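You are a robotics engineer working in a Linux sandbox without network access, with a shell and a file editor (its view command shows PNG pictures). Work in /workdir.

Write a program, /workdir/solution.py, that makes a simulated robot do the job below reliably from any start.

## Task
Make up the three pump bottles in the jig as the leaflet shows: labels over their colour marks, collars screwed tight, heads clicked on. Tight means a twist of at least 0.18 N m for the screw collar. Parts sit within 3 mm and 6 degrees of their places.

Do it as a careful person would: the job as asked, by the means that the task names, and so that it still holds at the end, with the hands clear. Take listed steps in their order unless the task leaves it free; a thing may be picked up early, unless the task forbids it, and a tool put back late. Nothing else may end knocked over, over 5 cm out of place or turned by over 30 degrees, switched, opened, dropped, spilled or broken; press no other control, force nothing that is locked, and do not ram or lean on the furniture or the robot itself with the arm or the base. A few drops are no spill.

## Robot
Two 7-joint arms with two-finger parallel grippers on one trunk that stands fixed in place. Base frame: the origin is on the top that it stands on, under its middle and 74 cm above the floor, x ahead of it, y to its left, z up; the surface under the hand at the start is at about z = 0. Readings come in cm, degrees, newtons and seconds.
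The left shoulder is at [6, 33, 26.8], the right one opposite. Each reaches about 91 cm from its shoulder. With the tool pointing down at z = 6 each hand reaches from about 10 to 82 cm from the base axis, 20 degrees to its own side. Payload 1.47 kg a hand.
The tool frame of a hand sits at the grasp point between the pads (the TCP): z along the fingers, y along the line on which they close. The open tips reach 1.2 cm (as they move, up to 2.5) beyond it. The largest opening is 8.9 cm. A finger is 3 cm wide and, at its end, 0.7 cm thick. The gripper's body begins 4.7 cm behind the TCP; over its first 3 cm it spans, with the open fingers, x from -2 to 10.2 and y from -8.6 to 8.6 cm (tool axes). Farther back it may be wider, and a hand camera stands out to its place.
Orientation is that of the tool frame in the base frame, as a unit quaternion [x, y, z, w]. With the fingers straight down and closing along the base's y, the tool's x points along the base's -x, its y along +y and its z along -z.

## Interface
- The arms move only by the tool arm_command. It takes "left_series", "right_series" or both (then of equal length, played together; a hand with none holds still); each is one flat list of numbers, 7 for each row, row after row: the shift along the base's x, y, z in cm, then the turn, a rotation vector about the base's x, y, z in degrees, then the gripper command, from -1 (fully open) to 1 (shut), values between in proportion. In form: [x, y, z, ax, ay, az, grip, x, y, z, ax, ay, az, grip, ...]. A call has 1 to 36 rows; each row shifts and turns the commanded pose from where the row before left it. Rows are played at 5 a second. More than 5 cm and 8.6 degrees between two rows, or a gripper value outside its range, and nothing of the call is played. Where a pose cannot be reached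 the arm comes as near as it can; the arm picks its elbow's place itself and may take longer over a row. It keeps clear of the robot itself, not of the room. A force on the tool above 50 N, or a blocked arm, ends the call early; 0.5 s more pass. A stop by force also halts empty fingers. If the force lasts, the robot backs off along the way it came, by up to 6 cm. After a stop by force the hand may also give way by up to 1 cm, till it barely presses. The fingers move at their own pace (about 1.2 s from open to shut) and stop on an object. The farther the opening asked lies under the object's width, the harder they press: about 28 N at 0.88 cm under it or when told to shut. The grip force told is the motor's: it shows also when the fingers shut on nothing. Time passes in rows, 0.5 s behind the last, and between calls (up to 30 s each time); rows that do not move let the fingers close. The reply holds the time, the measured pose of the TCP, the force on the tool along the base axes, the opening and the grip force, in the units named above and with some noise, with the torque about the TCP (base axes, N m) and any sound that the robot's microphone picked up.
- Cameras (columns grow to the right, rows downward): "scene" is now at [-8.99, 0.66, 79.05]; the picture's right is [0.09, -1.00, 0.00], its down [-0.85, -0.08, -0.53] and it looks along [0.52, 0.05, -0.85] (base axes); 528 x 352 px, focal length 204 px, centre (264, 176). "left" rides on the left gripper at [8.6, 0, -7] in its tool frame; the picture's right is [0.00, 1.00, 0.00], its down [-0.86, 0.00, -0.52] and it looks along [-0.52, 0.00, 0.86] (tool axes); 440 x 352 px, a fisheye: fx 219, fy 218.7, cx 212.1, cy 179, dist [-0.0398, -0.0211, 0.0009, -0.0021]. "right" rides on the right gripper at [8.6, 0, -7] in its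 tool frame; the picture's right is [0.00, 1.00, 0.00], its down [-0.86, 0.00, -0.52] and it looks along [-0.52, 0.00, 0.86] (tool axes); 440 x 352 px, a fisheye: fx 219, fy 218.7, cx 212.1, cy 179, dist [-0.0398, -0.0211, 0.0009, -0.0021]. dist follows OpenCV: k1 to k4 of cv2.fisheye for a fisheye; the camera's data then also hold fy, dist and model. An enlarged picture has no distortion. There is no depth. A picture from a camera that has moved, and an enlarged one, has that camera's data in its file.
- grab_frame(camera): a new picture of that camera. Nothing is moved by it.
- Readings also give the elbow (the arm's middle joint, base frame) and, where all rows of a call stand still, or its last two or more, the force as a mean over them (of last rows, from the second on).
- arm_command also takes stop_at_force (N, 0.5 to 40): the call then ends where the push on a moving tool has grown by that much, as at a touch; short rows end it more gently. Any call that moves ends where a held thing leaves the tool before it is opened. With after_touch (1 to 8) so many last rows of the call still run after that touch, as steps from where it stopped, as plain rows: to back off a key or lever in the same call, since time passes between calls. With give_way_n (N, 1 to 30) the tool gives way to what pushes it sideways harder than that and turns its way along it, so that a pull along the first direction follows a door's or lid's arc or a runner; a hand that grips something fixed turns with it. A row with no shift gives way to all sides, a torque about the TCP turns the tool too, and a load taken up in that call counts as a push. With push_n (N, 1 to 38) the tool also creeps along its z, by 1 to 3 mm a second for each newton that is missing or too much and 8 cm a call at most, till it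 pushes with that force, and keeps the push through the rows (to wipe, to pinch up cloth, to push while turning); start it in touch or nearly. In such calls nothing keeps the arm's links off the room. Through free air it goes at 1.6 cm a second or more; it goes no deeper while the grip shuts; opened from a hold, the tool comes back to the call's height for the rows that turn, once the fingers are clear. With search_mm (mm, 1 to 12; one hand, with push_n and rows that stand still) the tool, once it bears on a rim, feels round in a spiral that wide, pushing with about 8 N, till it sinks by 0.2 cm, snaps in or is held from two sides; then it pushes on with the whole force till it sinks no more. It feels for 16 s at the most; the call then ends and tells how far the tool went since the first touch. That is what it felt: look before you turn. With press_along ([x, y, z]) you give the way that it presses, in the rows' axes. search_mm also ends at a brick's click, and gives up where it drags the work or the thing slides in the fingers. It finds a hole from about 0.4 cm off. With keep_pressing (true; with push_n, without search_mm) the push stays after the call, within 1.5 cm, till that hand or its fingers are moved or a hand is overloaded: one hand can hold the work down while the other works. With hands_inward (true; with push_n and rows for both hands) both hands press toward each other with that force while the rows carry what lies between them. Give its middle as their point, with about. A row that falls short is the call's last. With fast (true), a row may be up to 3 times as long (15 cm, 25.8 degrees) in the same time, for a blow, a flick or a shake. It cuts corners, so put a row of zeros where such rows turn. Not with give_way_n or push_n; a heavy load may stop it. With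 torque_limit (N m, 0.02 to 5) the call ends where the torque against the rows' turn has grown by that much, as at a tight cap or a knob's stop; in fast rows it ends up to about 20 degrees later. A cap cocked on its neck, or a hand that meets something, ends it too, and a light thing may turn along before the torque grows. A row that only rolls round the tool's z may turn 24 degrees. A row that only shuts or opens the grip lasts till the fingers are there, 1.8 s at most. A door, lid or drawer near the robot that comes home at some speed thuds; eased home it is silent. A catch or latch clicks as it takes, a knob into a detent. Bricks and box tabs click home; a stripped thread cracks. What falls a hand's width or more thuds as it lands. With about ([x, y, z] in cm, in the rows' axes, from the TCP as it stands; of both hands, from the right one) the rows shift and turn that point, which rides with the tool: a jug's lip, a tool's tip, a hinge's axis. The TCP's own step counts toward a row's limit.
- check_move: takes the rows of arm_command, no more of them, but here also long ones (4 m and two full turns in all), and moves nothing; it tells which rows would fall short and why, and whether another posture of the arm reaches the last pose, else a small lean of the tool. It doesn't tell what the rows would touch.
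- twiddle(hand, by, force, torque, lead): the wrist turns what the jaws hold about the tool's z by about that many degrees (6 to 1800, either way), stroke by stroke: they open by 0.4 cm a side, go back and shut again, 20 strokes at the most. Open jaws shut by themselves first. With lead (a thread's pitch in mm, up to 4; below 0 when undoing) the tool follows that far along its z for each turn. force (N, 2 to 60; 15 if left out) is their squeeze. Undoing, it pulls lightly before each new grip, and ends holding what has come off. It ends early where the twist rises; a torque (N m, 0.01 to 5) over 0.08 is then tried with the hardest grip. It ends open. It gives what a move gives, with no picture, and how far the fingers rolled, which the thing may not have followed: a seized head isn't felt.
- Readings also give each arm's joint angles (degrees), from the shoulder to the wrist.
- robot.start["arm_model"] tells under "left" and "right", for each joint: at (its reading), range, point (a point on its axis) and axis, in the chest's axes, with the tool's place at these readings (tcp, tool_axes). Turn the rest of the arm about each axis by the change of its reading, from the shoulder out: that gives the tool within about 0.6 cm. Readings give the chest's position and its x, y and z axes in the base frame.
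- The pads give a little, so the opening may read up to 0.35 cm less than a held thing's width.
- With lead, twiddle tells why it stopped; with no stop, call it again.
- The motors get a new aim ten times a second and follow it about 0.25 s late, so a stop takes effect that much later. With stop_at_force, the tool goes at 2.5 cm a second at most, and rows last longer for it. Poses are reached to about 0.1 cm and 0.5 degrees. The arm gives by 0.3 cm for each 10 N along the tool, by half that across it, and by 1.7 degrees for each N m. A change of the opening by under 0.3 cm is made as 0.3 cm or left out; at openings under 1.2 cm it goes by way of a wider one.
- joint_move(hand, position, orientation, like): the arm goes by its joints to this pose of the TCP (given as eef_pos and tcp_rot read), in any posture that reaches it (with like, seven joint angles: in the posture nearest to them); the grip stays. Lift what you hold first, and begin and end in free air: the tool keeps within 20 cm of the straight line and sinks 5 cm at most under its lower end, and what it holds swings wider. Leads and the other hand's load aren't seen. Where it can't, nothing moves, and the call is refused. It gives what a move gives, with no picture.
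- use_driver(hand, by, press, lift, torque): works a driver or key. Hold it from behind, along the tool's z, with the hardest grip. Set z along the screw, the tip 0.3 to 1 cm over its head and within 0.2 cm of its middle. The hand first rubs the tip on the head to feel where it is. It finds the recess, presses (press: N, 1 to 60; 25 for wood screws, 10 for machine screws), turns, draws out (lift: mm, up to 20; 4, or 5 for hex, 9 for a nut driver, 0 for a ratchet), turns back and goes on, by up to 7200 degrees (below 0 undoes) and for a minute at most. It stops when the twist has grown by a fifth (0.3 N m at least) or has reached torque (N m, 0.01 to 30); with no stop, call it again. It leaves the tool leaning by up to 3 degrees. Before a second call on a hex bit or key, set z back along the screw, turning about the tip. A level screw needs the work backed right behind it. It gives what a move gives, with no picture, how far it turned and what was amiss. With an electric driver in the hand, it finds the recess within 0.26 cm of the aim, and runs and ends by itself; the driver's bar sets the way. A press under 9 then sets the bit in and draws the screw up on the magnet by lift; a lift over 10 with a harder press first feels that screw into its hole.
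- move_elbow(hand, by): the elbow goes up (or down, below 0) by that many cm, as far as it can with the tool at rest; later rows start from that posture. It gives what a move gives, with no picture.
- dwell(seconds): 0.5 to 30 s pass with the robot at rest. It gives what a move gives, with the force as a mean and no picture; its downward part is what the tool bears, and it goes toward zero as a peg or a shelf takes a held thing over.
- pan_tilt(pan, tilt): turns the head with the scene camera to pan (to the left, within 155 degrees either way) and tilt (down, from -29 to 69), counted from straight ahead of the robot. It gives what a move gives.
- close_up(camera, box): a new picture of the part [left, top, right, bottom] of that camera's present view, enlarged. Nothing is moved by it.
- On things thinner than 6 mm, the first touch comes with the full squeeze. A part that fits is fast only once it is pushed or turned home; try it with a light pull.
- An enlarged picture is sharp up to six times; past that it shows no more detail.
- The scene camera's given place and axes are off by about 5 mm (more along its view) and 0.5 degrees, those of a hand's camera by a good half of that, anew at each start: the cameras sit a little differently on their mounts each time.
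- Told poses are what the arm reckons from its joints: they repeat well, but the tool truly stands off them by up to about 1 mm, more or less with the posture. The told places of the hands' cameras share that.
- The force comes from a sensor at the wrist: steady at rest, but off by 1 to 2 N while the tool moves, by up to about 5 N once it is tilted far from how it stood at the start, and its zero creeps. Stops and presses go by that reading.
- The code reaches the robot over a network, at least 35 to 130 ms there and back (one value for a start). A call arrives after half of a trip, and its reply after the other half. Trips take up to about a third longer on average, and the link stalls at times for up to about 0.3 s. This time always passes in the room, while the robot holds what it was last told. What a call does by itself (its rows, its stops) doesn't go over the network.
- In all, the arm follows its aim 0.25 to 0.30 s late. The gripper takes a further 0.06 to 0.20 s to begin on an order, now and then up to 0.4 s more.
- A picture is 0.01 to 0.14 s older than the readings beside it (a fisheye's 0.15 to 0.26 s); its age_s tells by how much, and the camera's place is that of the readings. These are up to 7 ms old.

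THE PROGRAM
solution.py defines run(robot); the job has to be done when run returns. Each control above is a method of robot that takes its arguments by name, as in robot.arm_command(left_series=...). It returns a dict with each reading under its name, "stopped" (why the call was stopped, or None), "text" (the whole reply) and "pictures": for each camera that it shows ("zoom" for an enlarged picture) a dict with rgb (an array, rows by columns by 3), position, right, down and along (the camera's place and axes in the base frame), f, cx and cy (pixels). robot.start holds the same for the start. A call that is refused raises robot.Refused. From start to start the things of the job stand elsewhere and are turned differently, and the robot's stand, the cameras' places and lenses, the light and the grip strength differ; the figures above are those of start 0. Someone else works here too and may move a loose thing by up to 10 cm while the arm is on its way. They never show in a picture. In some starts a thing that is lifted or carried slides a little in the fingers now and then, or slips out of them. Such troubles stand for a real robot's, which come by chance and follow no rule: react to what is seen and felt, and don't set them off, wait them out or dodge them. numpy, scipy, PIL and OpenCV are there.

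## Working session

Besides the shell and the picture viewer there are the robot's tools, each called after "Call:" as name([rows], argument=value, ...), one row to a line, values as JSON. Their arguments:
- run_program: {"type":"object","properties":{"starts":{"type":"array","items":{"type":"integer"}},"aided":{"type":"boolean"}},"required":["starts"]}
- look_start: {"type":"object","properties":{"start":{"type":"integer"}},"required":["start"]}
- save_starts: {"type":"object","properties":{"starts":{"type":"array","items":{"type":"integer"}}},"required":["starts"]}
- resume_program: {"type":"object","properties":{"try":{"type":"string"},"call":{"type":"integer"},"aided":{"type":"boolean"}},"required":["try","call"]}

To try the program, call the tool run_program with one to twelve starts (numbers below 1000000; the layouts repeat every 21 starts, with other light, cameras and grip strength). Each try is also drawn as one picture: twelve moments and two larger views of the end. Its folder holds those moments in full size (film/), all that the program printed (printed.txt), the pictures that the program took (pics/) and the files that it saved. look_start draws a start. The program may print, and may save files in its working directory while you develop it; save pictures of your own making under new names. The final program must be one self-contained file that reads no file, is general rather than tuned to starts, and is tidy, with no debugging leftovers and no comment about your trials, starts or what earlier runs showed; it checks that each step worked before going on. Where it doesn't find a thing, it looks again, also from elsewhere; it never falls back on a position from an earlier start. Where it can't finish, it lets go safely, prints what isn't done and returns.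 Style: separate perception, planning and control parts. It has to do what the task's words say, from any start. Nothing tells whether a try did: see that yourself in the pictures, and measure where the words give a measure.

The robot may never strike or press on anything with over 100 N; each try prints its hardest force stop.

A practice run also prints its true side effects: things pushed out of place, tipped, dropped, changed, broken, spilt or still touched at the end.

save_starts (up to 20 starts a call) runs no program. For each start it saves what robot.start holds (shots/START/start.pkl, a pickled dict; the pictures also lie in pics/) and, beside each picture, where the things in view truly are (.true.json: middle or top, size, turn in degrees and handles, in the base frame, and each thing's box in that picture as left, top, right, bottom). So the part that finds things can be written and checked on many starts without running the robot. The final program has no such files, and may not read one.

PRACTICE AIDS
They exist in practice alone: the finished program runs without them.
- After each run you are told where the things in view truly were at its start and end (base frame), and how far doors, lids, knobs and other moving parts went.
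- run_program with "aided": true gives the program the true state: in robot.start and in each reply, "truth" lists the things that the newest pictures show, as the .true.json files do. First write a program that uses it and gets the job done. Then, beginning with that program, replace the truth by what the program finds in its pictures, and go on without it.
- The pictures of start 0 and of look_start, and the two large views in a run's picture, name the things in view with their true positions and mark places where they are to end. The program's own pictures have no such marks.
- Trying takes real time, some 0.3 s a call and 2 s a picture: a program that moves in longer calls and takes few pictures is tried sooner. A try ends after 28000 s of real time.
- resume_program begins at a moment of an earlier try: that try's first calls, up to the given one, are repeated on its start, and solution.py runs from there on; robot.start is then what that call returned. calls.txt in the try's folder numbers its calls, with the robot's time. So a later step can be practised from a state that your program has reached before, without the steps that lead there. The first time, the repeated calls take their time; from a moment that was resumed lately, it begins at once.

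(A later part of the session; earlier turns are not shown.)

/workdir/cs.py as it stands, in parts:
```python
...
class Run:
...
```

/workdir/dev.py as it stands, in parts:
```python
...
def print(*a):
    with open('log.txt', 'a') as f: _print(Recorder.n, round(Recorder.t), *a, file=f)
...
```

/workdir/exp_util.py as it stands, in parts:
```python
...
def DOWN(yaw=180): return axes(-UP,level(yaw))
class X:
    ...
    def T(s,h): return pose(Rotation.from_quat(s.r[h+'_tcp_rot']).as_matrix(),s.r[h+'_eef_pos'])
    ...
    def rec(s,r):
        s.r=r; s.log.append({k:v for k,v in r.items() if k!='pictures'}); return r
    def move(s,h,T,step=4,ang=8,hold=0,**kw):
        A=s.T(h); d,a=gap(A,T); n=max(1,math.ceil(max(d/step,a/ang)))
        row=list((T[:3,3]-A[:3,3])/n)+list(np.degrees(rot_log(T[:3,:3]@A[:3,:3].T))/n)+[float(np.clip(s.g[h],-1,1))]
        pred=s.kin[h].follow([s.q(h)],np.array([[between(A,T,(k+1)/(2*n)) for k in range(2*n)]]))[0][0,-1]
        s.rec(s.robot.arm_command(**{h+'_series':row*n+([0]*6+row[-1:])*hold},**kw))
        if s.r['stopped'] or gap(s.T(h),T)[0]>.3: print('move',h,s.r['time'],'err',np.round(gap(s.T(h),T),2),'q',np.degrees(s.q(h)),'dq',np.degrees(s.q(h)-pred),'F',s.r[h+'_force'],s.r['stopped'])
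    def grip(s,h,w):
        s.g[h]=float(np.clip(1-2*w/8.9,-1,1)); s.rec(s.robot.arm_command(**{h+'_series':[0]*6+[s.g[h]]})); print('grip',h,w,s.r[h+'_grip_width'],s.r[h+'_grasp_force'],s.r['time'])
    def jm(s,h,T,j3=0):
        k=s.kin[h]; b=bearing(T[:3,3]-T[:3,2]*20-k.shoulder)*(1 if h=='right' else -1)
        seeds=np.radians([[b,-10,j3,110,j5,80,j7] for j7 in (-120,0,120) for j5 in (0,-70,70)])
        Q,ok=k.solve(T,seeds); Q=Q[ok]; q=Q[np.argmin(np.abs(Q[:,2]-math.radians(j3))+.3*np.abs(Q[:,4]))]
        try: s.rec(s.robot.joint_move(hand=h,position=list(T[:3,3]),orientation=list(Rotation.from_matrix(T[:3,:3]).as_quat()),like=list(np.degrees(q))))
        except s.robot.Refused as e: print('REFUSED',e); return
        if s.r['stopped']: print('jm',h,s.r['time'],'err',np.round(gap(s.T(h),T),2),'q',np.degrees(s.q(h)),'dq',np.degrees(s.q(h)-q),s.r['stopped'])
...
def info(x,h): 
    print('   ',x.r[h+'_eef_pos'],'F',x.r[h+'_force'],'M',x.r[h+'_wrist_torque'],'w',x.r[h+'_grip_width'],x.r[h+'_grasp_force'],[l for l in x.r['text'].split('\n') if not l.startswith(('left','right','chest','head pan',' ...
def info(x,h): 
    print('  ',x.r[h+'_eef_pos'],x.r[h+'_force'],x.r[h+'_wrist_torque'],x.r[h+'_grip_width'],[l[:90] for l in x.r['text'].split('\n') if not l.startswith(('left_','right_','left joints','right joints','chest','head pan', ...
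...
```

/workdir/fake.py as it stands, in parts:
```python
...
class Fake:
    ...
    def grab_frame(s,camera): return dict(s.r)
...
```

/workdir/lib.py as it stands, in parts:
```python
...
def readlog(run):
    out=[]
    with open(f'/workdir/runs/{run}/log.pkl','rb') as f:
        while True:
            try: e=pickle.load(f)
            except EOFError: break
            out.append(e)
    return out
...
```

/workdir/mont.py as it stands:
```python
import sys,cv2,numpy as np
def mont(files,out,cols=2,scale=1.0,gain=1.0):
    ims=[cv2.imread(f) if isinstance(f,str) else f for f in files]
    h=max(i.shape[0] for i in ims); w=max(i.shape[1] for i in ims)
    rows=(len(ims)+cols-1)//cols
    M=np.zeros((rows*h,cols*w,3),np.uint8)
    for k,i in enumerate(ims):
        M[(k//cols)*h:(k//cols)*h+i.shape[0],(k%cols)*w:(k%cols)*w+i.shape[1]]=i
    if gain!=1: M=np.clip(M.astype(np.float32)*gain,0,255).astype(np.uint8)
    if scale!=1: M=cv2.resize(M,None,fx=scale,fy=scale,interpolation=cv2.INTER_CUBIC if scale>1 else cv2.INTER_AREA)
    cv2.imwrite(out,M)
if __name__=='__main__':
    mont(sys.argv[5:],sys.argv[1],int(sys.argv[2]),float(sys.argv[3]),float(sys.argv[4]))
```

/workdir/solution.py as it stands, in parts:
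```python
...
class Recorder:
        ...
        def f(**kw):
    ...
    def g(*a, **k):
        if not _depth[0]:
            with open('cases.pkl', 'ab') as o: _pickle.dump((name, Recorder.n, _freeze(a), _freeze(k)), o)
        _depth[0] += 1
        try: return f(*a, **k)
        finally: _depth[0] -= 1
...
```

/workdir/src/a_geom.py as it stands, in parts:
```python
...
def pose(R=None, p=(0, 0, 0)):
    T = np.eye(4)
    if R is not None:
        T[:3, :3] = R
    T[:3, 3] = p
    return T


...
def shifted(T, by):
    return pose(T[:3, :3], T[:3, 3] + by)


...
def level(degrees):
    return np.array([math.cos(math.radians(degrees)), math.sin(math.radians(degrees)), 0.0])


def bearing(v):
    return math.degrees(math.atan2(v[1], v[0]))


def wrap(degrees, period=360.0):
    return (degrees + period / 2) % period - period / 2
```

```bash
cd /workdir; cat > t21.py <<'E'
import sys,re
kind=sys.argv[1]
for run in sys.argv[2:]:
    out=[]
    for l in open(f'runs/{run}/log.txt'):
        w=l.split()
        if len(w)<4: continue
        if w[2]=='plan' and kind in l: out.append('\n  %s plan %s: '%(w[0],l.split(']')[1].strip()))
        elif w[2]=='fit' and kind in l:
            m=re.search(r'\] (\d+) (-?[\d.]+) ',l); out.append(('|' if m[1]=='3' else '/')+m[2].lstrip('0'))
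        elif w[2]==kind and w[3]=='touch': out.append(' touch %.2f'%float(w[4]))
        elif 'thud' in l and out: out.append(' THUD')
        elif 'snap' in l and '##' in l: out.append(' snap')
    print(run[4:],''.join(out)[:900])
E
python3 t21.py head $(cd runs; ls -d 016* 017*) | cut -c1-260
```

```text
start0 
  654 plan 0 right cost 1.5 w 2.6 pitch 0 mount: |.44/.23 touch 0.30 snap
  728 plan 0 right cost 0.6 w 2.6 pitch 0 mount: |.46/.34 touch 0.43 snap
start17 
start20 
  656 plan 0 right cost 1.0 w 2.6 pitch 0 mount: |.67/.17 touch 0.03 snap
  715 plan 0 right cost 0.6 w 2.6 pitch 0 mount: |.49/.35 touch 0.21
  778 plan 0 left cost 1.4 w 2.6 pitch 0 mount: |.47/.24 touch 0.27 touch 0.01 touch 0.01 touch 0.03 snap touch 0.03 snap
start22 
  543 plan 0 right cost 0.6 w 2.6 pitch 0 mount: |.55/.27 touch 0.26 snap
  610 plan 0 right cost 1.7 w 2.6 pitch 0 mount: |.72/.21 touch 0.12 snap
  672 plan 0 right cost 1.7 w 2.6 pitch 0 mount: |.49/.31 touch 0.16 snap
start23 
  532 plan 0 left cost 0.9 w 2.6 pitch 0 mount: |.56/.48|.57/.48|.63/.5|.53/.49|.6/.49|.67/.45|.68/.69|.72/.73|.71/.71|.72/.72|.7/.72|.71/.7|.73/.72|.73/.72|.7/.7|.73/.72|.7/.69|.71/.71|.72/.72|.55/.42|.71/.69|.5/.4 THUD
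  789 plan 180 left cost 5.8 w 1.7 pitch 180 stage: 
  821 plan 180 right cost 8.0 w 1.7 pitch 90 mount: 
start24 
  546 plan 0 right cost 0.7 w 2.6 pitch 0 mount: |.64/.62|.68/.68|.66/.65|.65/.42|.58/.46|.89/.63|.95/.96|.96/.95|.95/.98|.8/.78|.82/.82|.79/.79|.67/.43|.6/.45|.57/.44|.78/.79|.8/.8|.77/.77|.77/.78|.65/.43|.6/.55|.55/.53|.62/.61|.62/.62|.61/.63|.61/.62|.56/.54
  935 plan 90 left cost 4.4 w 1.7 pitch 55 mount: 
  996 plan 90 left cost 4.3 w 1.7 pitch 55 mount: 
  1037 plan 90 left cost 4.4 w 1.7 pitch 55 mount: 
  1095 plan 90 left cost 4.4 w 1.7 pitch 55 mount: 
  1153 plan 90 left cost 4.4 w 1.7 pitch 55 mount: 
  1190 plan 90 left cost 4.3 w 1.7 pitch 55 mount: 
  1229 plan 90 left cost 4.3 w 1.7 pitch 55 mount: 
start25 
  569 plan 180 left cost 5.8 w 1.7 pitch 180 stage: 
  602 plan 180 left cost 7.4 w 1.7 pitch 90 mount: 
start26 
  615 plan 0 right cost 0.7 w 2.6 pitch 0 mount: |.33 touch 0.39 snap
  672 plan 0 right cost 0.9 w 2.6 pitch 0 mount: |.41/.3 touch 0.63 THUD
  756 plan 0 right cost 2.1 w 2.6 pitch 0 mount: |.44/.26 touch 0.12 snap
  848 plan 180 left cost 8.9 w 1.7 pitch 162 stage: 
  885 plan 180 left cost 5.4 w 1.7 pitch 180 stage: 
  918 plan 180 left cost 7.9 w 1.7 pitch 90 mount: 
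start29 
  609 plan 180 left cost 7.0 w 1.7 pitch 162 stage: 
  619 plan 180 left cost 7.0 w 1.7 pitch 162 stage: 
  655 plan 180 right cost 7.9 w 1.7 pitch 90 mount: 
start33 
  533 plan 0 left cost 3.1 w 2.6 pitch 0 mount: |.4 touch 0.49 snap
  603 plan 0 right cost 1.5 w 2.6 pitch 0 mount: 
  629 plan 0 left cost 0.9 w 2.6 pitch 0 mount: |.39 touch 0.36
  704 plan 0 right cost 1.4 w 2.6 pitch 0 mount: |.48/.27 touch 0.18 snap touch 0.08 snap
start34 
  658 plan 180 right cost 6.5 w 1.7 pitch 145 stage: 
  695 plan 180 left cost 8.2 w 1.7 pitch 90 mount: 
start39 
  532 plan 90 right cost 11.0 w 2.5 pitch 90 stage: 
  567 plan 90 left cost 5.3 w 1.7 pitch 25 mount: 
  601 plan 90 left cost 4.8 w 1.7 pitch 25 mount: 
  636 plan 90 left cost 4.8 w 1.7 pitch 25 mount: 
  674 plan 90 left cost 4.8 w 1.7 pitch 25 mount: 
  703 plan 90 left cost 5.2 w 1.7 pitch 25 mount: 
  731 plan 90 left cost 5.2 w 1.7 pitch 25 mount: 
  764 plan 90 left cost 5.2 w 1.7 pitch 25 mount: 
  792 plan 90 left cost 5.2 w 1.7 pitch 25 mount: 
  820 plan 90 left cost 5.2 w 1.7 pitch 25 mount: 
  854 plan 90 left cost 4.8 w 1.7 pitch 25 mount: 
  890 plan 90 left cost 4.8 w 1.7 pitch 25 mount: 
  926 plan 90 left cost 4.8 w 1.7 pitch 25 mount: 
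start40 
  532 plan 180 left cost 5.7 w 1.7 pitch 180 stage: 
  564 plan 180 right cost 8.5 w 2.6 pitch 90 mount: 
start9 
  525 plan 0 left cost 1.0 w 2.6 pitch 0 mount: |.45/.32 touch 0.33 snap
  589 plan 0 left cost 1.1 w 2.6 pitch 0 mount: |.61/.12 touch 0.09 snap
  654 plan 0 right cost 0.8 w 2.6 pitch 0 mount: |.49/.43|.63/.44|.62/.63|.65/.42|.54/.42|.52/.34 THUD
  772 plan 90 right cost 7.7 w 1.7 pitch 45 mount: 
  779 plan 90 right cost 7.7 w 1.7 pitch 45 mount: 
  786 plan 90 right cost 7.7 w 1.7 pitch 45 mount: 
  793 plan 90 right cost 7.7 w 1.7 pitch 45 mount: 
  800 plan 90 right cost 7.7 w 1.7 pitch 45 mount: 
  807 plan 90 right cost 7.7 w 1.7 pitch 45 mount: 
  814 plan 90 right cost 7.6 w 1.7 pitch 45 mount: 
```

```bash
cd /workdir; cat exp_util.py; python3 - <<'E'
from cs import *
for run,a,b in (('017_start23',553,566),('017_start24',566,580),('017_start9',676,690)):
    R=Run(run); print(run)
    for n in range(a,b):
        name,kw,r=R.log[n]; h='left' if 'left_series' in kw or kw.get('hand')=='left' else 'right' if 'right_series' in kw or kw.get('hand')=='right' else None
        if h: print(n,name,h,kw.get('stop_at_force'),r[h+'_eef_pos'],r[h+'_force'],r[h+'_wrist_torque'],r[h+'_tcp_rot'],(r['stopped'] or '')[:110])
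E
```

```text
AM={'left': {'at': [50.29, -18.67, -13.11, 122.42, -4.31, 75.86, -141.08], 'range': [[-175.0, 175.0], [-116.0, 118.0], [-175.0, 175.0], [-3.0, 181.0], [-175.0, 175.0], [-95.0, 178.0], [-175.0, 175.0]], 'point': [[6.0, 33.0, 0.0], [6.0, 33.0, 0.0], [0.01, 40.21, 27.76], [4.02, 37.25, 29.4], [31.7, 15.66, 28.51], [31.7, 15.66, 28.51], [37.61, 10.89, 18.8]], 'axis': [[0.0, 0.0, -1.0], [0.7693, 0.6389, 0.0], [0.2045, -0.2462, -0.9474], [0.612, 0.7875, -0.0726], [-0.7545, 0.6089, 0.2448], [0.6281, 0.7782, 0.0002], [0.0002, -0.0005, 1.0]], 'slides': [False, False, False, False, False, False, False], 'tcp': [37.61, 10.9, 3.82], 'tool_axes': [[-1.0, -0.0001, 0.0002], [-0.0001, 1.0, 0.0005], [-0.0002, 0.0005, -1.0]]}, 'right': {'at': [72.93, -30.3, -62.75, 120.7, -27.48, 75.81, -159.02], 'range': [[-175.0, 175.0], [-116.0, 118.0], [-175.0, 175.0], [-3.0, 181.0], [-175.0, 175.0], [-95.0, 178.0], [-175.0, 175.0]], 'point': [[6.0, -33.0, 0.0], [6.0, -33.0, 0.0], [1.66, -47.13, 25.3], [6.73, -46.52, 26.51], [40.6, -37.39, 24.89], [40.6, -37.39, 24.89], [47.72, -34.66, 15.21]], 'axis': [[0.0, 0.0, 1.0], [-0.9559, 0.2935, 0.0], [-0.1481, -0.4823, 0.8634], [-0.2124, 0.8682, 0.4485], [0.9061, 0.3468, -0.2422], [-0.3572, 0.934, 0.001], [0.0024, 0.002, -1.0]], 'slides': [False, False, False, False, False, False, False], 'tcp': [47.76, -34.63, 0.23], 'tool_axes': [[-1.0, 0.0009, -0.0024], [0.0009, 1.0, 0.002], [0.0024, 0.002, -1.0]]}}
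import pickle, time
np.set_printoptions(precision=2,suppress=True,linewidth=170)
def DOWN(yaw=180): return axes(-UP,level(yaw))
class X:
    def __init__(s,robot):
        s.robot=robot; s.r=robot.start; s.log=[]
        s.kin={h:Kinematics(robot.start.get('arm_model',AM)[h],np.array([0,0,26.81])) for h in ('left','right')}
        s.g={h:1 if s.r[h+'_grasp_force']>10 else 1-2*s.r[h+'_grip_width']/8.9 for h in ('left','right')}
    def T(s,h): return pose(Rotation.from_quat(s.r[h+'_tcp_rot']).as_matrix(),s.r[h+'_eef_pos'])
    def q(s,h): return np.radians(s.r[h+'_joint angles'])
    def rec(s,r):
        s.r=r; s.log.append({k:v for k,v in r.items() if k!='pictures'}); return r
    def move(s,h,T,step=4,ang=8,hold=0,**kw):
        A=s.T(h); d,a=gap(A,T); n=max(1,math.ceil(max(d/step,a/ang)))
        row=list((T[:3,3]-A[:3,3])/n)+list(np.degrees(rot_log(T[:3,:3]@A[:3,:3].T))/n)+[float(np.clip(s.g[h],-1,1))]
        pred=s.kin[h].follow([s.q(h)],np.array([[between(A,T,(k+1)/(2*n)) for k in range(2*n)]]))[0][0,-1]
        s.rec(s.robot.arm_command(**{h+'_series':row*n+([0]*6+row[-1:])*hold},**kw))
        if s.r['stopped'] or gap(s.T(h),T)[0]>.3: print('move',h,s.r['time'],'err',np.round(gap(s.T(h),T),2),'q',np.degrees(s.q(h)),'dq',np.degrees(s.q(h)-pred),'F',s.r[h+'_force'],s.r['stopped'])
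    def grip(s,h,w):
        s.g[h]=float(np.clip(1-2*w/8.9,-1,1)); s.rec(s.robot.arm_command(**{h+'_series':[0]*6+[s.g[h]]})); print('grip',h,w,s.r[h+'_grip_width'],s.r[h+'_grasp_force'],s.r['time'])
    def jm(s,h,T,j3=0):
        k=s.kin[h]; b=bearing(T[:3,3]-T[:3,2]*20-k.shoulder)*(1 if h=='right' else -1)
        seeds=np.radians([[b,-10,j3,110,j5,80,j7] for j7 in (-120,0,120) for j5 in (0,-70,70)])
        Q,ok=k.solve(T,seeds); Q=Q[ok]; q=Q[np.argmin(np.abs(Q[:,2]-math.radians(j3))+.3*np.abs(Q[:,4]))]
        try: s.rec(s.robot.joint_move(hand=h,position=list(T[:3,3]),orientation=list(Rotation.from_matrix(T[:3,:3]).as_quat()),like=list(np.degrees(q))))
        except s.robot.Refused as e: print('REFUSED',e); return
        if s.r['stopped']: print('jm',h,s.r['time'],'err',np.round(gap(s.T(h),T),2),'q',np.degrees(s.q(h)),'dq',np.degrees(s.q(h)-q),s.r['stopped'])
    def shot(s,c,name,box=None):
        r=s.robot.grab_frame(camera=c) if box is None else s.robot.close_up(camera=c,box=[float(b) for b in box])
        p=r['pictures'][c if box is None else 'zoom']
        pickle.dump(dict(pic=p,state=s.log[-1] if s.log else None,truth=r.get('truth')),open(name+'.pkl','wb')); return p
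def zoom(x,cam,name,pt,size):
    T=x.T(cam); p=apply(T,[8.6,0,-7]); R=T[:3,:3]@np.array([[0,1,0],[-.856,0,-.518],[-.518,0,.856]]).T
    c=(np.array(pt,float)-p)@R; r=np.hypot(c[0],c[1]); t=math.atan2(r,c[2]); td=t*(1-.0398*t*t-.0211*t**4)
    u,v=219*td*c[0]/r+212.1,219*td*c[1]/r+179; h=219*size/2/np.linalg.norm(c)
    return x.shot(cam,name,[max(u-h*1.25,0),max(v-h,0),min(u+h*1.25,440),min(v+h,352)])
def info(x,h): 
    print('   ',x.r[h+'_eef_pos'],'F',x.r[h+'_force'],'M',x.r[h+'_wrist_torque'],'w',x.r[h+'_grip_width'],x.r[h+'_grasp_force'],[l for l in x.r['text'].split('\n') if not l.startswith(('left','right','chest','head pan','time','hardest','stops so'))])
def info(x,h): 
    print('  ',x.r[h+'_eef_pos'],x.r[h+'_force'],x.r[h+'_wrist_torque'],x.r[h+'_grip_width'],[l[:90] for l in x.r['text'].split('\n') if not l.startswith(('left_','right_','left joints','right joints','chest','head pan','time','hardest','stops so'))])
def tr(x,f): print([(t['name'],t['centre'],t['yaw'],t['tilt'],t['foot_top_z']) for t in x.robot.grab_frame(camera='scene')['truth'] if f(t)])
017_start23
554 arm_command left None [38.99, -6.9, 23.79] [0.0, -0.4, 0.6] [0.06, 0.01, 0.0] [0.992, 0.129, 0.0, -0.001] 
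555 arm_command left None [39.0, -7.07, 20.48] [0.1, -0.5, 0.7] [0.07, 0.04, 0.0] [0.991, 0.132, 0.002, 0.003] 
557 arm_command left None [38.97, -7.04, 20.51] [-0.1, -0.2, 0.6] [0.03, 0.0, -0.01] [0.991, 0.132, 0.002, 0.004] 
559 arm_command left None [38.98, -6.93, 20.58] [-0.1, -0.4, 0.4] [0.05, -0.01, 0.0] [0.991, 0.132, 0.002, 0.004] 
561 arm_command left 3 [38.98, -7.05, 19.74] [-0.2, -0.1, 1.1] [0.04, -0.02, 0.0] [0.991, 0.131, -0.001, -0.002] stopped in row 5 (left hand): the force on the tool changed by as much as was asked; the commanded pose now li
563 arm_command left 8 [39.02, -7.06, 19.67] [-0.4, 0.0, 1.7] [0.03, -0.02, -0.01] [0.991, 0.131, 0.0, -0.001] stopped in row 3 (left hand): the force on the tool changed by as much as was asked; the commanded pose now li
565 arm_command left None [38.98, -6.98, 20.13] [-0.1, -0.2, 0.6] [0.04, 0.0, 0.0] [0.991, 0.131, 0.0, 0.0] 
017_start24
569 arm_command right None [34.03, -0.54, 23.71] [0.0, -0.4, -0.3] [0.07, -0.03, -0.02] [0.991, 0.131, 0.0, 0.001] 
570 arm_command right None [34.06, -0.4, 20.45] [-0.2, -0.5, -0.1] [0.09, -0.04, 0.0] [0.991, 0.131, 0.0, -0.003] 
572 arm_command right None [34.07, -0.51, 20.57] [0.0, -0.4, -0.1] [0.06, -0.01, -0.02] [0.991, 0.131, 0.0, -0.003] 
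574 arm_command right 3 [34.06, -0.42, 19.81] [-0.1, -0.1, 0.4] [0.05, 0.01, -0.01] [0.991, 0.131, 0.0, 0.001] stopped in row 5 (right hand): the force on the tool changed by as much as was asked; the commanded pose now l
576 arm_command right 8 [34.09, -0.39, 19.81] [0.1, -0.5, 0.6] [0.06, 0.04, -0.02] [0.991, 0.131, 0.002, -0.001] stopped in row 4 (right hand): the force on the tool changed by as much as was asked; the commanded pose now l
578 arm_command right None [34.08, -0.41, 20.31] [0.1, -0.3, -0.6] [0.05, 0.0, -0.01] [0.991, 0.131, 0.002, -0.001] 
579 arm_command right None [34.21, -0.5, 20.28] [0.2, -0.1, -0.2] [0.02, 0.02, -0.02] [0.992, 0.127, -0.003, -0.001] 
017_start9
677 arm_command right None [38.98, 3.0, 23.65] [-0.5, -0.5, 0.3] [0.07, -0.03, 0.02] [-0.129, 0.992, 0.003, 0.001] 
678 arm_command right None [39.01, 2.93, 20.71] [-0.3, -0.5, 0.3] [0.07, -0.01, 0.02] [-0.133, 0.991, -0.002, -0.001] 
680 arm_command right None [38.99, 2.94, 20.51] [-0.3, -0.3, 0.4] [0.05, -0.01, 0.02] [-0.133, 0.991, -0.002, -0.001] 
682 arm_command right None [38.89, 3.06, 20.61] [-0.4, -0.4, 0.5] [0.07, -0.02, 0.02] [-0.133, 0.991, -0.002, -0.001] 
684 arm_command right 3 [39.02, 2.99, 19.69] [-0.5, -0.1, 1.3] [-0.02, 0.02, 0.01] [-0.13, 0.992, -0.001, 0.001] stopped in row 6 (right hand): the force on the tool changed by as much as was asked; the commanded pose now l
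686 arm_command right 8 [39.03, 3.04, 19.63] [-0.3, -0.1, 0.8] [-0.01, 0.02, 0.02] [-0.13, 0.992, -0.001, 0.001] stopped in row 3 (right hand): the force on the tool changed by as much as was asked; the commanded pose now l
688 arm_command right None [38.96, 2.98, 20.07] [-0.2, 0.1, 0.3] [-0.02, 0.01, 0.02] [-0.13, 0.992, -0.001, 0.001] 
689 arm_command right None [39.12, 2.94, 20.18] [-0.5, -0.1, 0.1] [0.02, -0.02, 0.01] [-0.129, 0.992, 0.004, -0.002] 
```

```bash
cd /workdir; cat > exp9.py <<'E'
def run(robot):
    x=X(robot); h='left' if robot.start['left_grasp_force']>10 else 'right'; x.g[h]=1-2*(2.6-.95)/8.9; T0=x.T(h); g=x.g[h]
    def do(rows,**kw):
        t=x.r['time']; x.rec(robot.arm_command(**{h+'_series':[float(v) for r in rows for v in (*r,0,0,0,g)]},**kw)); print('%.1fs'%(x.r['time']-t),kw or '',end=''); info(x,h)
    Z=(0,0,0)
    do([(0,0,-.25)]*4,stop_at_force=3)
    for k in range(6):
        do([(0,0,-.15),Z,Z])
        if x.r[h+'_force'][2]>18: break
    for kw in (dict(push_n=10,give_way_n=1),dict(push_n=10),dict(push_n=15,search_mm=3)):
        do([(0,0,.4)]*3); x.move(h,T0); do([(0,0,-.25)]*4,stop_at_force=3)
        do([Z]*10,**kw); do([Z]*3)
E
cat src/a_geom.py src/b_world.py src/k_kin.py exp_util.py exp9.py > solution.py
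```

```text
(no output)
```

Call:
resume_program(try="runs/017_start23", call=560, aided=true)

```text
start 23: the program ran to its end; ended at 1034 s after 22 calls; force stops 0; side effects: pump head0 is still touched; picture: runs/018_start23/film.png
truly, at the start (base frame, cm): pink refill bottle middle [26.7, 29.5, 2.8], turned 3.0 degrees; pump insert middle [46.0, 17.5, 7.7], turned -90.0 degrees; green refill bottle middle [37.9, 6.9, 6.3], turned 75.0 degrees; pump insert middle [46.0, 11.5, 7.7], turned -90.0 degrees; blue refill bottle middle [49.3, -46.7, 6.3], turned 162.0 degrees; pump insert middle [46.0, 5.5, 7.7], turned -90.0 degrees; screw collar middle [49.5, -15.7, 1.8], turned -145.0 degrees; pump head middle [25.4, -16.2, 2.2], turned 129.0 degrees; screw collar middle [38.0, -38.1, 1.8], turned 165.0 degrees; pump head middle [48.4, -25.9, 2.2], turned -49.0 degrees; screw collar middle [24.7, -40.6, 1.8], turned -175.0 degrees; pump head middle [25.8, -50.7, 2.2], turned 43.0 degrees; bottle jig middle [39.0, -15.5, 3.1], turned -90.0 degrees; pump kit board middle [37.0, -15.5, 5.2], turned -90.0 degrees; pump bottle leaflet middle [64.0, -15.5, 13.3], turned -90.0 degrees
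truly, at the end (base frame, cm): pink refill bottle middle [39.1, -7.0, 7.7], turned -90.0 degrees; pump insert middle [39.2, -7.0, 10.5], turned -117.0 degrees; green refill bottle middle [39.0, -15.5, 7.7], turned -90.0 degrees; pump insert middle [39.0, -15.5, 10.5], turned -115.0 degrees; blue refill bottle middle [39.0, -24.0, 7.7], turned -90.0 degrees; pump insert middle [39.0, -24.0, 10.5], turned -114.0 degrees; screw collar middle [39.2, -7.0, 12.7], turned 39.0 degrees; pump head middle [38.2, -7.0, 17.3], turned -89.0 degrees; screw collar middle [39.0, -15.5, 12.7], turned -4.0 degrees; pump head middle [48.4, -25.9, 2.2], turned -49.0 degrees; screw collar middle [39.0, -24.0, 12.7], turned 68.0 degrees; pump head middle [25.8, -50.7, 2.2], turned 43.0 degrees; bottle jig middle [39.0, -15.5, 3.1], turned -90.0 degrees; pump kit board middle [37.0, -15.5, 5.2], turned -90.0 degrees; pump bottle leaflet middle [64.0, -15.5, 13.3], turned -90.0 degrees
1.8s {'stop_at_force': 3}   [38.96, -6.97, 19.76] [-0.3, -0.1, 1.4] [0.05, -0.01, 0.01] 2.55 ['stopped in row 4 (left hand): the force on the tool changed by as much as was asked; the c']
1.1s    [38.96, -6.97, 19.76] [-0.5, 0.0, 3.2] [0.06, 0.0, 0.0] 2.55 []
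1.2s    [38.99, -7.02, 19.71] [-0.8, 0.4, 5.6] [0.07, 0.01, 0.01] 2.55 []
1.2s    [39.04, -7.0, 19.65] [-1.1, 0.3, 6.9] [0.07, 0.02, 0.01] 2.55 []
1.1s    [38.98, -7.05, 19.61] [-1.3, 1.1, 8.6] [0.11, 0.01, 0.01] 2.55 []
1.2s    [39.03, -7.03, 19.58] [-1.3, 1.1, 10.0] [0.1, 0.02, 0.01] 2.55 []
1.1s    [39.03, -7.03, 19.56] [-1.4, 1.2, 11.1] [0.1, 0.03, 0.01] 2.55 []
1.2s    [38.89, -6.96, 20.02] [-0.1, -0.2, 0.5] [0.04, -0.01, 0.0] 2.55 []
1.7s {'stop_at_force': 3}   [39.05, -6.92, 19.74] [-0.6, -0.1, 1.4] [0.04, -0.05, 0.01] 2.55 ['stopped in row 4 (left hand): the force on the tool changed by as much as was asked; the c']
2.6s {'push_n': 10, 'give_way_n': 1}   [39.07, -7.03, 19.56] [-1.5, 1.1, 10.8] [0.1, 0.05, 0.0] 2.55 []
1.2s    [39.07, -7.03, 19.56] [-1.6, 1.1, 10.6] [0.1, 0.03, 0.01] 2.55 []
1.1s    [38.96, -6.82, 20.15] [-0.2, -0.1, 0.6] [0.04, -0.03, 0.0] 2.55 []
1.7s {'stop_at_force': 3}   [38.91, -7.01, 19.73] [-0.5, -0.4, 1.4] [0.06, -0.05, 0.01] 2.55 ['stopped in row 4 (left hand): the force on the tool changed by as much as was asked; the c']
2.6s {'push_n': 10}   [39.04, -7.03, 19.6] [-1.5, 0.9, 9.5] [0.09, 0.02, 0.01] 2.55 []
1.1s    [39.04, -7.03, 19.59] [-1.5, 0.9, 9.6] [0.09, 0.01, 0.0] 2.55 []
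1.2s    [38.89, -6.94, 20.2] [-0.3, -0.3, 0.6] [0.06, -0.04, 0.0] 2.55 []
1.7s {'stop_at_force': 3}   [39.06, -6.99, 19.72] [-0.4, -0.2, 1.4] [0.04, -0.03, 0.0] 2.55 ['stopped in row 4 (left hand): the force on the tool changed by as much as was asked; the c']
17.2s {'push_n': 15, 'search_mm': 3}   [39.21, -6.92, 19.28] [-1.5, -1.0, 9.3] [0.03, 0.02, -0.02] 2.55 ['the left tool went since the first touch: [0.12, 0.09, -0.36]']
1.2s    [39.22, -6.92, 19.28] [-1.2, -1.0, 9.2] [0.04, 0.01, -0.02] 2.55 []
```

```bash
cd /workdir; cat > exp9.py <<'E'
def run(robot):
    x=X(robot); h='left' if robot.start['left_grasp_force']>10 else 'right'; x.g[h]=1-2*(2.6-.95)/8.9; T0=x.T(h); g=x.g[h]
    def do(rows,**kw):
        x.rec(robot.arm_command(**{h+'_series':[float(v) for r in rows for v in (*(*r,0,0,0)[:6],g)]},**kw)); return '%.2f(%.0fN)'%(x.r[h+'_eef_pos'][2]-19.19,x.r[h+'_force'][2])
    Z=(0,0,0)
    tw=[(0,0,-.15,0,0,4)]*2+[(0,0,-.08,0,0,-4)]*4+[(0,0,0,0,0,4)]*2+[Z]*2
    ci=[(.15,0,-.3)]+[(*(.15*(level(60*k+60)-level(60*k)))[:2],-.05) for k in range(6)]+[(-.15,0,0),Z,Z]
    for name,rows in (('plain',[(0,0,-.15)]*4+[Z]*4),('twist',tw),('circle',ci)):
        out=[]
        for o in [(0,0),(.12,0),(-.12,0),(0,.12),(0,-.12)]:
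            x.move(h,shifted(T0,(*o,0))); a=do([(0,0,-.25)]*6,stop_at_force=3); p=x.T(h)[:2,3]-T0[:2,3]
            out.append('%s %s>%s'%(p,a,do(rows))); do([(0,0,.4)]*4)
        print(name,' | '.join(out))
E
cat src/a_geom.py src/b_world.py src/k_kin.py exp_util.py exp9.py > solution.py
```

```text
(no output)
```

Call:
resume_program(try="runs/017_start23", call=560)

```text
start 23: the program ran to its end; ended at 1084 s after 60 calls; force stops 0; side effects: pump head0 is still touched; picture: runs/019_start23/film.png
truly, at the start (base frame, cm): pink refill bottle middle [26.7, 29.5, 2.8], turned 3.0 degrees; pump insert middle [46.0, 17.5, 7.7], turned -90.0 degrees; green refill bottle middle [37.9, 6.9, 6.3], turned 75.0 degrees; pump insert middle [46.0, 11.5, 7.7], turned -90.0 degrees; blue refill bottle middle [49.3, -46.7, 6.3], turned 162.0 degrees; pump insert middle [46.0, 5.5, 7.7], turned -90.0 degrees; screw collar middle [49.5, -15.7, 1.8], turned -145.0 degrees; pump head middle [25.4, -16.2, 2.2], turned 129.0 degrees; screw collar middle [38.0, -38.1, 1.8], turned 165.0 degrees; pump head middle [48.4, -25.9, 2.2], turned -49.0 degrees; screw collar middle [24.7, -40.6, 1.8], turned -175.0 degrees; pump head middle [25.8, -50.7, 2.2], turned 43.0 degrees; bottle jig middle [39.0, -15.5, 3.1], turned -90.0 degrees; pump kit board middle [37.0, -15.5, 5.2], turned -90.0 degrees; pump bottle leaflet middle [64.0, -15.5, 13.3], turned -90.0 degrees
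truly, at the end (base frame, cm): pink refill bottle middle [39.1, -7.1, 7.7], turned -90.0 degrees; pump insert middle [39.0, -7.0, 10.5], turned -110.0 degrees; green refill bottle middle [39.0, -15.5, 7.7], turned -90.0 degrees; pump insert middle [39.0, -15.5, 10.5], turned -115.0 degrees; blue refill bottle middle [39.0, -24.0, 7.7], turned -90.0 degrees; pump insert middle [39.0, -24.0, 10.5], turned -114.0 degrees; screw collar middle [39.1, -7.1, 12.7], turned 62.0 degrees; pump head middle [38.0, -7.1, 18.8], turned -89.0 degrees; screw collar middle [39.0, -15.5, 12.7], turned -4.0 degrees; pump head middle [48.4, -25.9, 2.2], turned -49.0 degrees; screw collar middle [39.0, -24.0, 12.7], turned 68.0 degrees; pump head middle [25.8, -50.7, 2.2], turned 43.0 degrees; bottle jig middle [39.0, -15.5, 3.1], turned -90.0 degrees; pump kit board middle [37.0, -15.5, 5.2], turned -90.0 degrees; pump bottle leaflet middle [64.0, -15.5, 13.3], turned -90.0 degrees
plain [ 0.01 -0.04] 0.53(1N)>0.43(8N) | [ 0.12 -0.06] 0.53(2N)>0.45(8N) | [-0.08 -0.08] 0.53(1N)>0.44(8N) | [0.06 0.03] 0.52(2N)>0.42(8N) | [ 0.04 -0.17] 0.52(1N)>0.43(8N)
twist [ 0.01 -0.04] 0.53(1N)>0.41(8N) | [ 0.18 -0.11] 0.68(2N)>0.42(7N) | [-0.09 -0.08] 0.53(2N)>0.36(8N) | [0.03 0.07] 0.51(2N)>0.38(8N) | [ 0.05 -0.13] 0.54(2N)>0.37(8N)
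circle [-0.04 -0.05] 0.51(2N)>0.42(8N) | [ 0.13 -0.04] 0.67(2N)>0.43(7N) | [-0.09  0.02] 0.52(1N)>0.40(8N) | [0.05 0.04] 0.52(2N)>0.38(8N) | [ 0.11 -0.17] 0.46(2N)>0.41(8N)
```

```bash
cd /workdir; cat > exp9.py <<'E'
def run(robot):
    x=X(robot); h='left' if robot.start['left_grasp_force']>10 else 'right'; x.g[h]=1-2*(2.6-.95)/8.9; T0=x.T(h); g=x.g[h]
    def do(rows,**kw):
        x.rec(robot.arm_command(**{h+'_series':[float(v) for r in rows for v in (*(*r,0,0,0)[:6],g)]},**kw)); return '%.2f(%.0fN)'%(x.r[h+'_eef_pos'][2]-19.19,x.r[h+'_force'][2])
    Z=(0,0,0); ab=dict(about=[0,0,-3.2])
    def lift(): do([(0,0,.4)]*4)
    def touch(o=(0,0)): x.move(h,shifted(T0,(*o,0))); return do([(0,0,-.25)]*6,stop_at_force=3)
    out=[]
    for az in range(0,360,45):
        a=touch(); b=do([(0,0,-.15,*(.4*level(az)))]*4+[Z]*3,**ab); out.append('%d %s>%s'%(az,a,b)); lift()
    print('lean1.6',' | '.join(out))
    for amp in (1,2):
        rows=[(0,0,-.3,amp,0,0)]+[(0,0,-.04,*(amp*(level(45*k+45)-level(45*k)))) for k in range(8)]+[(0,0,0,-amp,0,0),Z,Z]; out=[]
        for o in [(0,0),(.1,0),(-.1,0),(0,-.1)]:
            a=touch(o); out.append('%s>%s'%(a,do(rows,**ab))); lift()
        print('wobble',amp,' | '.join(out))
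    a=touch(); print('hard',a,[do([(0,0,-.15)]*2+[Z]*2) for k in range(5)])
E
cat src/a_geom.py src/b_world.py src/k_kin.py exp_util.py exp9.py > solution.py
```

```text
(no output)
```

Call:
resume_program(try="runs/017_start23", call=560)

```text
start 23: the program ran to its end; ended at 1099 s after 71 calls; force stops 0; side effects: pump head0 is still touched; picture: runs/020_start23/film.png
truly, at the start (base frame, cm): pink refill bottle middle [26.7, 29.5, 2.8], turned 3.0 degrees; pump insert middle [46.0, 17.5, 7.7], turned -90.0 degrees; green refill bottle middle [37.9, 6.9, 6.3], turned 75.0 degrees; pump insert middle [46.0, 11.5, 7.7], turned -90.0 degrees; blue refill bottle middle [49.3, -46.7, 6.3], turned 162.0 degrees; pump insert middle [46.0, 5.5, 7.7], turned -90.0 degrees; screw collar middle [49.5, -15.7, 1.8], turned -145.0 degrees; pump head middle [25.4, -16.2, 2.2], turned 129.0 degrees; screw collar middle [38.0, -38.1, 1.8], turned 165.0 degrees; pump head middle [48.4, -25.9, 2.2], turned -49.0 degrees; screw collar middle [24.7, -40.6, 1.8], turned -175.0 degrees; pump head middle [25.8, -50.7, 2.2], turned 43.0 degrees; bottle jig middle [39.0, -15.5, 3.1], turned -90.0 degrees; pump kit board middle [37.0, -15.5, 5.2], turned -90.0 degrees; pump bottle leaflet middle [64.0, -15.5, 13.3], turned -90.0 degrees
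truly, at the end (base frame, cm): pink refill bottle middle [39.1, -7.1, 7.7], turned -91.0 degrees; pump insert middle [39.1, -7.1, 10.5], turned -112.0 degrees; green refill bottle middle [39.0, -15.5, 7.7], turned -90.0 degrees; pump insert middle [39.0, -15.5, 10.5], turned -115.0 degrees; blue refill bottle middle [39.0, -24.0, 7.7], turned -90.0 degrees; pump insert middle [39.0, -24.0, 10.5], turned -114.0 degrees; screw collar middle [39.1, -7.1, 12.7], turned 72.0 degrees; pump head middle [38.2, -7.1, 17.3], turned -90.0 degrees; screw collar middle [39.0, -15.5, 12.7], turned -4.0 degrees; pump head middle [48.4, -25.9, 2.2], turned -49.0 degrees; screw collar middle [39.0, -24.0, 12.7], turned 68.0 degrees; pump head middle [25.8, -50.7, 2.2], turned 43.0 degrees; bottle jig middle [39.0, -15.5, 3.1], turned -90.0 degrees; pump kit board middle [37.0, -15.5, 5.2], turned -90.0 degrees; pump bottle leaflet middle [64.0, -15.5, 13.3], turned -90.0 degrees
lean1.6 0 0.53(1N)>0.44(8N) | 45 0.54(1N)>0.44(8N) | 90 0.54(1N)>0.46(8N) | 135 0.56(1N)>0.44(8N) | 180 0.54(2N)>0.41(8N) | 225 0.52(1N)>0.41(8N) | 270 0.55(2N)>0.43(8N) | 315 0.54(1N)>0.46(8N)
wobble 1 0.51(1N)>0.44(8N) | 0.54(1N)>0.44(8N) | 0.53(1N)>0.43(8N) | 0.50(2N)>0.38(8N)
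wobble 2 0.57(2N)>0.38(8N) | 0.63(1N)>0.41(7N) | 0.51(2N)>0.37(8N) | 0.56(2N)>0.39(8N)
hard 0.49(2N) ['0.48(5N)', '0.42(8N)', '0.34(11N)', '0.04(12N)', '0.05(15N)']
```

```bash
cd /workdir; show(){ awk -v a=$2 -v b=$3 '$1>=a && $1<=b' runs/017_start$1/log.txt | grep -v "## arm_command stopped in row.*force\|candidate\|locate" | cut -c1-150; echo; }; show 20 755 965 | awk '/press/{n++; last=$0; if(n%8==1)print; next}{if(last)print last; last=""; n=0; print}' | grep -v "in hand\|aim \|grip \|confirm" | head -70
```

```text
755 1306   press [0.04 0.1  0.21] [-0.9 -1.4  8.5] None
763 1316   press [0.04 0.03 0.1 ] [-2.  -1.1 28.8] None
770 1325   press [ 0.03  0.02 -0.18] [-2.4 -1.8 43.4] None
778 1339 plan head [ 30.87 -30.73   0.93] 0 left cost 1.4 w 2.6 pitch 0 mount
802 1378 fit head [0. 0.] 3 0.47 [ 0.   0.5 -0.7]
804 1380 fit head [0. 0.] 8 0.24 [ 0.  -0.1 -0.3]
819 1397 head touch 0.2650615372594842
820 1398   press [-0.03  0.    0.25] [ 0.5 -0.2  2.6] None
828 1408   press [ 0.03 -0.07  0.21] [-1.9  1.3 23.5] None
836 1418   press [ 0.05 -0.04 -0.02] [-3.7  0.6 40.6] None
838 1420   press [ 0.01 -0.03 -0.13] [-3.8  0.7 44.6] None
850 1435 inspect head 0 0.78 [ 0.2   0.05 -0.04] 0.4 1.4
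850 1435 inspect head 2 0.81 [0.16 0.06 0.38] 0.4 -0.7
850 1435 inspect head 1 0.79 [0.04 0.   0.36] 1.1 -0.5
850 1435 The head does not sit right.
850 1435 The head does not sit right.
858 1446 head touch 0.01257091567569546
859 1447   press [ 0.04 -0.    0.01] [-0.4  0.5  3.3] None
867 1457   press [ 0.03 -0.04 -0.03] [-1.4  2.  22.8] None
875 1466   press [ 0.05 -0.05 -0.07] [-1.7  2.8 41.1] None
876 1468   press [ 0.04 -0.05 -0.07] [-1.5  3.1 42.5] None
886 1483 head touch 0.014441784400446522
887 1484   press [0.04 0.03 0.01] [0.1 1.2 3.4] None
895 1494   press [ 0.06 -0.07 -0.01] [-1.1  3.5 24.1] None
902 1503   press [ 0.08 -0.04 -0.05] [-1.3  5.6 42. ] None
912 1514 inspect head 2 0.83 [ 0.13 -0.03  0.35] 0.7 -1.5
912 1514 inspect head 1 0.73 [-0.01  0.    0.32] 0.5 -0.8
912 1514 The head does not sit right.
912 1514 The head does not sit right.
920 1524 head touch 0.026787256115255786
921 1525   press [ 0.02 -0.03  0.02] [-0.3  0.5  3.1] None
929 1535   press [ 0.04 -0.03 -0.01] [-1.3  2.  22.6] None
936 1544   press [ 0.05 -0.05 -0.04] [-2.2  4.3 40.5] None
937 1545    ## arm_command None snap
937 1545   press [ 0.01 -0.03 -0.32] [-1.3  3.1 37.8] snap
937 1545   press [ 0.01 -0.03 -0.32] [-1.3  3.1 37.8] snap
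947 1560 head touch 0.027793300430165147
948 1561   press [ 0.06 -0.03  0.03] [-0.4  0.7  4. ] None
953 1567   press [ 0.06 -0.05 -0.11] [-0.3  1.7 14.5] None
954 1569    ## arm_command None snap
954 1569   press [ 0.01 -0.04 -0.26] [ 0.2  2.3 14.6] snap
954 1569   press [ 0.01 -0.04 -0.26] [ 0.2  2.3 14.6] snap
964 1579 inspect head 2 0.85 [ 0.12 -0.    0.06] 1.1 -1.2
964 1579 inspect head 1 0.75 [-0.03 -0.03  0.08] 1.2 -0.5
965 1582 All three bottles are made up.
965 1582 end real 1790 cpu 91
```

```bash
cd /workdir; cat > t22.py <<'E'
# yaw history of mounted collars (and their inserts)
from lib import *
for run in sys.argv[1:]:
    H={}; log=[e for e in readlog(run) if e[0]!='note']
    for n,(name,kw,r) in enumerate(log):
        if isinstance(r,dict):
            for t in r.get('truth') or []:
                if 'collar' in t['name'] and abs(t['centre'][2]-12.7)<.15:
                    h=H.setdefault(round(t['centre'][1]/2.9),[])
                    if not h or abs(wrap(h[-1][1]-t['yaw']))>1: h.append((n,int(t['yaw'])))
    print(run[4:],list(H.values()))
E
python3 t22.py $(cd runs; ls -d 016_start0 017*)
```

```text
start0 [[(569, 110), (721, 108), (823, 106)], [(639, -16)]]
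start20 [[(484, 102)], [(583, 44)], [(636, -127), (771, -129)], [(891, 101)]]
start22 [[(388, -34)], [(442, 153)], [(525, 3)]]
start23 [[(417, 37), (568, 39)], [(464, -4)], [(515, 68)]]
start24 [[(422, -136)], [(477, -159), (478, 9)], [(529, 16), (613, 20), (681, 24), (756, 73)]]
start25 [[(419, -127)], [(471, 140)], [(550, -24), (551, 142)]]
start26 [[(463, -170), (464, -6), (665, -8)], [(522, 18), (523, -175)], [(593, -46), (785, -48)]]
start29 [[(361, -140)], [(419, 136)], [(510, -84)]]
start33 [[(402, 44)], [(460, -148), (564, -138)], [(515, 83), (516, -109), (753, -111)]]
start34 [[(539, -76), (540, 87)], [(589, 179)], [(640, 161)]]
start39 [[(383, -106)], [(439, -63)], [(513, 126), (514, -64)]]
start40 [[(415, 179)], [(468, -122)], [(515, 96)]]
start9 [[(393, 159), (718, 161)], [(451, -74)], [(508, 94), (613, 92)]]
```

```bash
cd /workdir; cat > exp9.py <<'E'
def run(robot):
    x=X(robot); h='left'; x.g[h]=1-2*(2.6-.95)/8.9; x.move(h,shifted(x.T(h),(0,0,8))); x.move(h,shifted(x.T(h),(-8,25,5)))
    h='right'; T=pose(DOWN(180),(39,-24,14.6)); x.jm(h,shifted(T,(0,0,12))); x.grip(h,4.7); x.move(h,shifted(T,(0,0,3))); x.move(h,T,step=1); x.grip(h,2.1); g=x.g[h]
    def yaw(): return [t['yaw'] for t in robot.grab_frame(camera=h)['truth'] if 'collar' in t['name'] and t['centre'][1]<-22 and t['centre'][2]>10]
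    def roll(a):
        x.rec(robot.arm_command(**{h+'_series':[0,0,0,0,0,a,g]+[0,0,0,0,0,0,g]*3})); return '%.0f:%.2f'%(wrap(bearing(x.T(h)[:3,0])-180),x.r[h+'_wrist_torque'][2])
    print(yaw(),x.r[h+'_wrist_torque'])
    print('tighten',[roll(-2) for k in range(6)],yaw())
    print('loosen',[roll(4) for k in range(16)],yaw())
    print('tighten',[roll(-4) for k in range(18)],yaw())
E
cat src/a_geom.py src/b_world.py src/k_kin.py exp_util.py exp9.py > solution.py
```

```text
(no output)
```

Call:
resume_program(try="runs/017_start23", call=560, aided=true)

```text
start 23: the program ran to its end; ended at 1057 s after 51 calls; force stops 0; side effects: pump head0 is still touched; pump collar2 is still touched; picture: runs/021_start23/film.png
truly, at the start (base frame, cm): pink refill bottle middle [26.7, 29.5, 2.8], turned 3.0 degrees; pump insert middle [46.0, 17.5, 7.7], turned -90.0 degrees; green refill bottle middle [37.9, 6.9, 6.3], turned 75.0 degrees; pump insert middle [46.0, 11.5, 7.7], turned -90.0 degrees; blue refill bottle middle [49.3, -46.7, 6.3], turned 162.0 degrees; pump insert middle [46.0, 5.5, 7.7], turned -90.0 degrees; screw collar middle [49.5, -15.7, 1.8], turned -145.0 degrees; pump head middle [25.4, -16.2, 2.2], turned 129.0 degrees; screw collar middle [38.0, -38.1, 1.8], turned 165.0 degrees; pump head middle [48.4, -25.9, 2.2], turned -49.0 degrees; screw collar middle [24.7, -40.6, 1.8], turned -175.0 degrees; pump head middle [25.8, -50.7, 2.2], turned 43.0 degrees; bottle jig middle [39.0, -15.5, 3.1], turned -90.0 degrees; pump kit board middle [37.0, -15.5, 5.2], turned -90.0 degrees; pump bottle leaflet middle [64.0, -15.5, 13.3], turned -90.0 degrees
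truly, at the end (base frame, cm): pink refill bottle middle [39.0, -7.0, 7.7], turned -92.0 degrees; pump insert middle [39.0, -7.0, 10.5], turned -119.0 degrees; green refill bottle middle [39.0, -15.5, 7.7], turned -90.0 degrees; pump insert middle [39.0, -15.5, 10.5], turned -115.0 degrees; blue refill bottle middle [39.0, -24.0, 7.7], turned -93.0 degrees; pump insert middle [39.0, -23.9, 10.5], turned -117.0 degrees; screw collar middle [39.0, -7.0, 12.7], turned 37.0 degrees; pump head middle [30.0, 18.0, 31.6], turned -90.0 degrees; screw collar middle [39.0, -15.5, 12.7], turned -4.0 degrees; pump head middle [48.4, -25.9, 2.2], turned -49.0 degrees; screw collar middle [39.0, -24.0, 12.7], turned 63.0 degrees; pump head middle [25.8, -50.7, 2.2], turned 43.0 degrees; bottle jig middle [39.0, -15.5, 3.1], turned -90.0 degrees; pump kit board middle [37.0, -15.5, 5.2], turned -90.0 degrees; pump bottle leaflet middle [64.0, -15.5, 13.3], turned -90.0 degrees
grip right 4.7 4.72 0.0 998.0
grip right 2.1 3.11 25.3 1001.8
[68.0] [0.05, 0.03, 0.01]
tighten ['-2:0.04', '-4:0.10', '-5:0.17', '-7:0.43', '-9:0.51', '-11:0.52'] [64.0]
loosen ['-8:0.01', '-4:-0.11', '-1:-0.39', '3:-0.30', '8:-0.19', '12:-0.07', '16:0.00', '20:0.01', '24:0.00', '28:-0.02', '32:0.01', '36:0.00', '40:-0.01', '44:0.00', '48:0.00', '52:0.00'] [123.0]
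tighten ['48:0.01', '44:0.02', '40:0.02', '36:0.01', '32:0.02', '28:0.01', '24:0.02', '20:0.02', '16:0.01', '12:0.02', '8:0.08', '4:0.20', '1:0.31', '-3:0.42', '-7:0.53', '-11:0.52', '-15:0.48', '-19:0.43'] [63.0]
```

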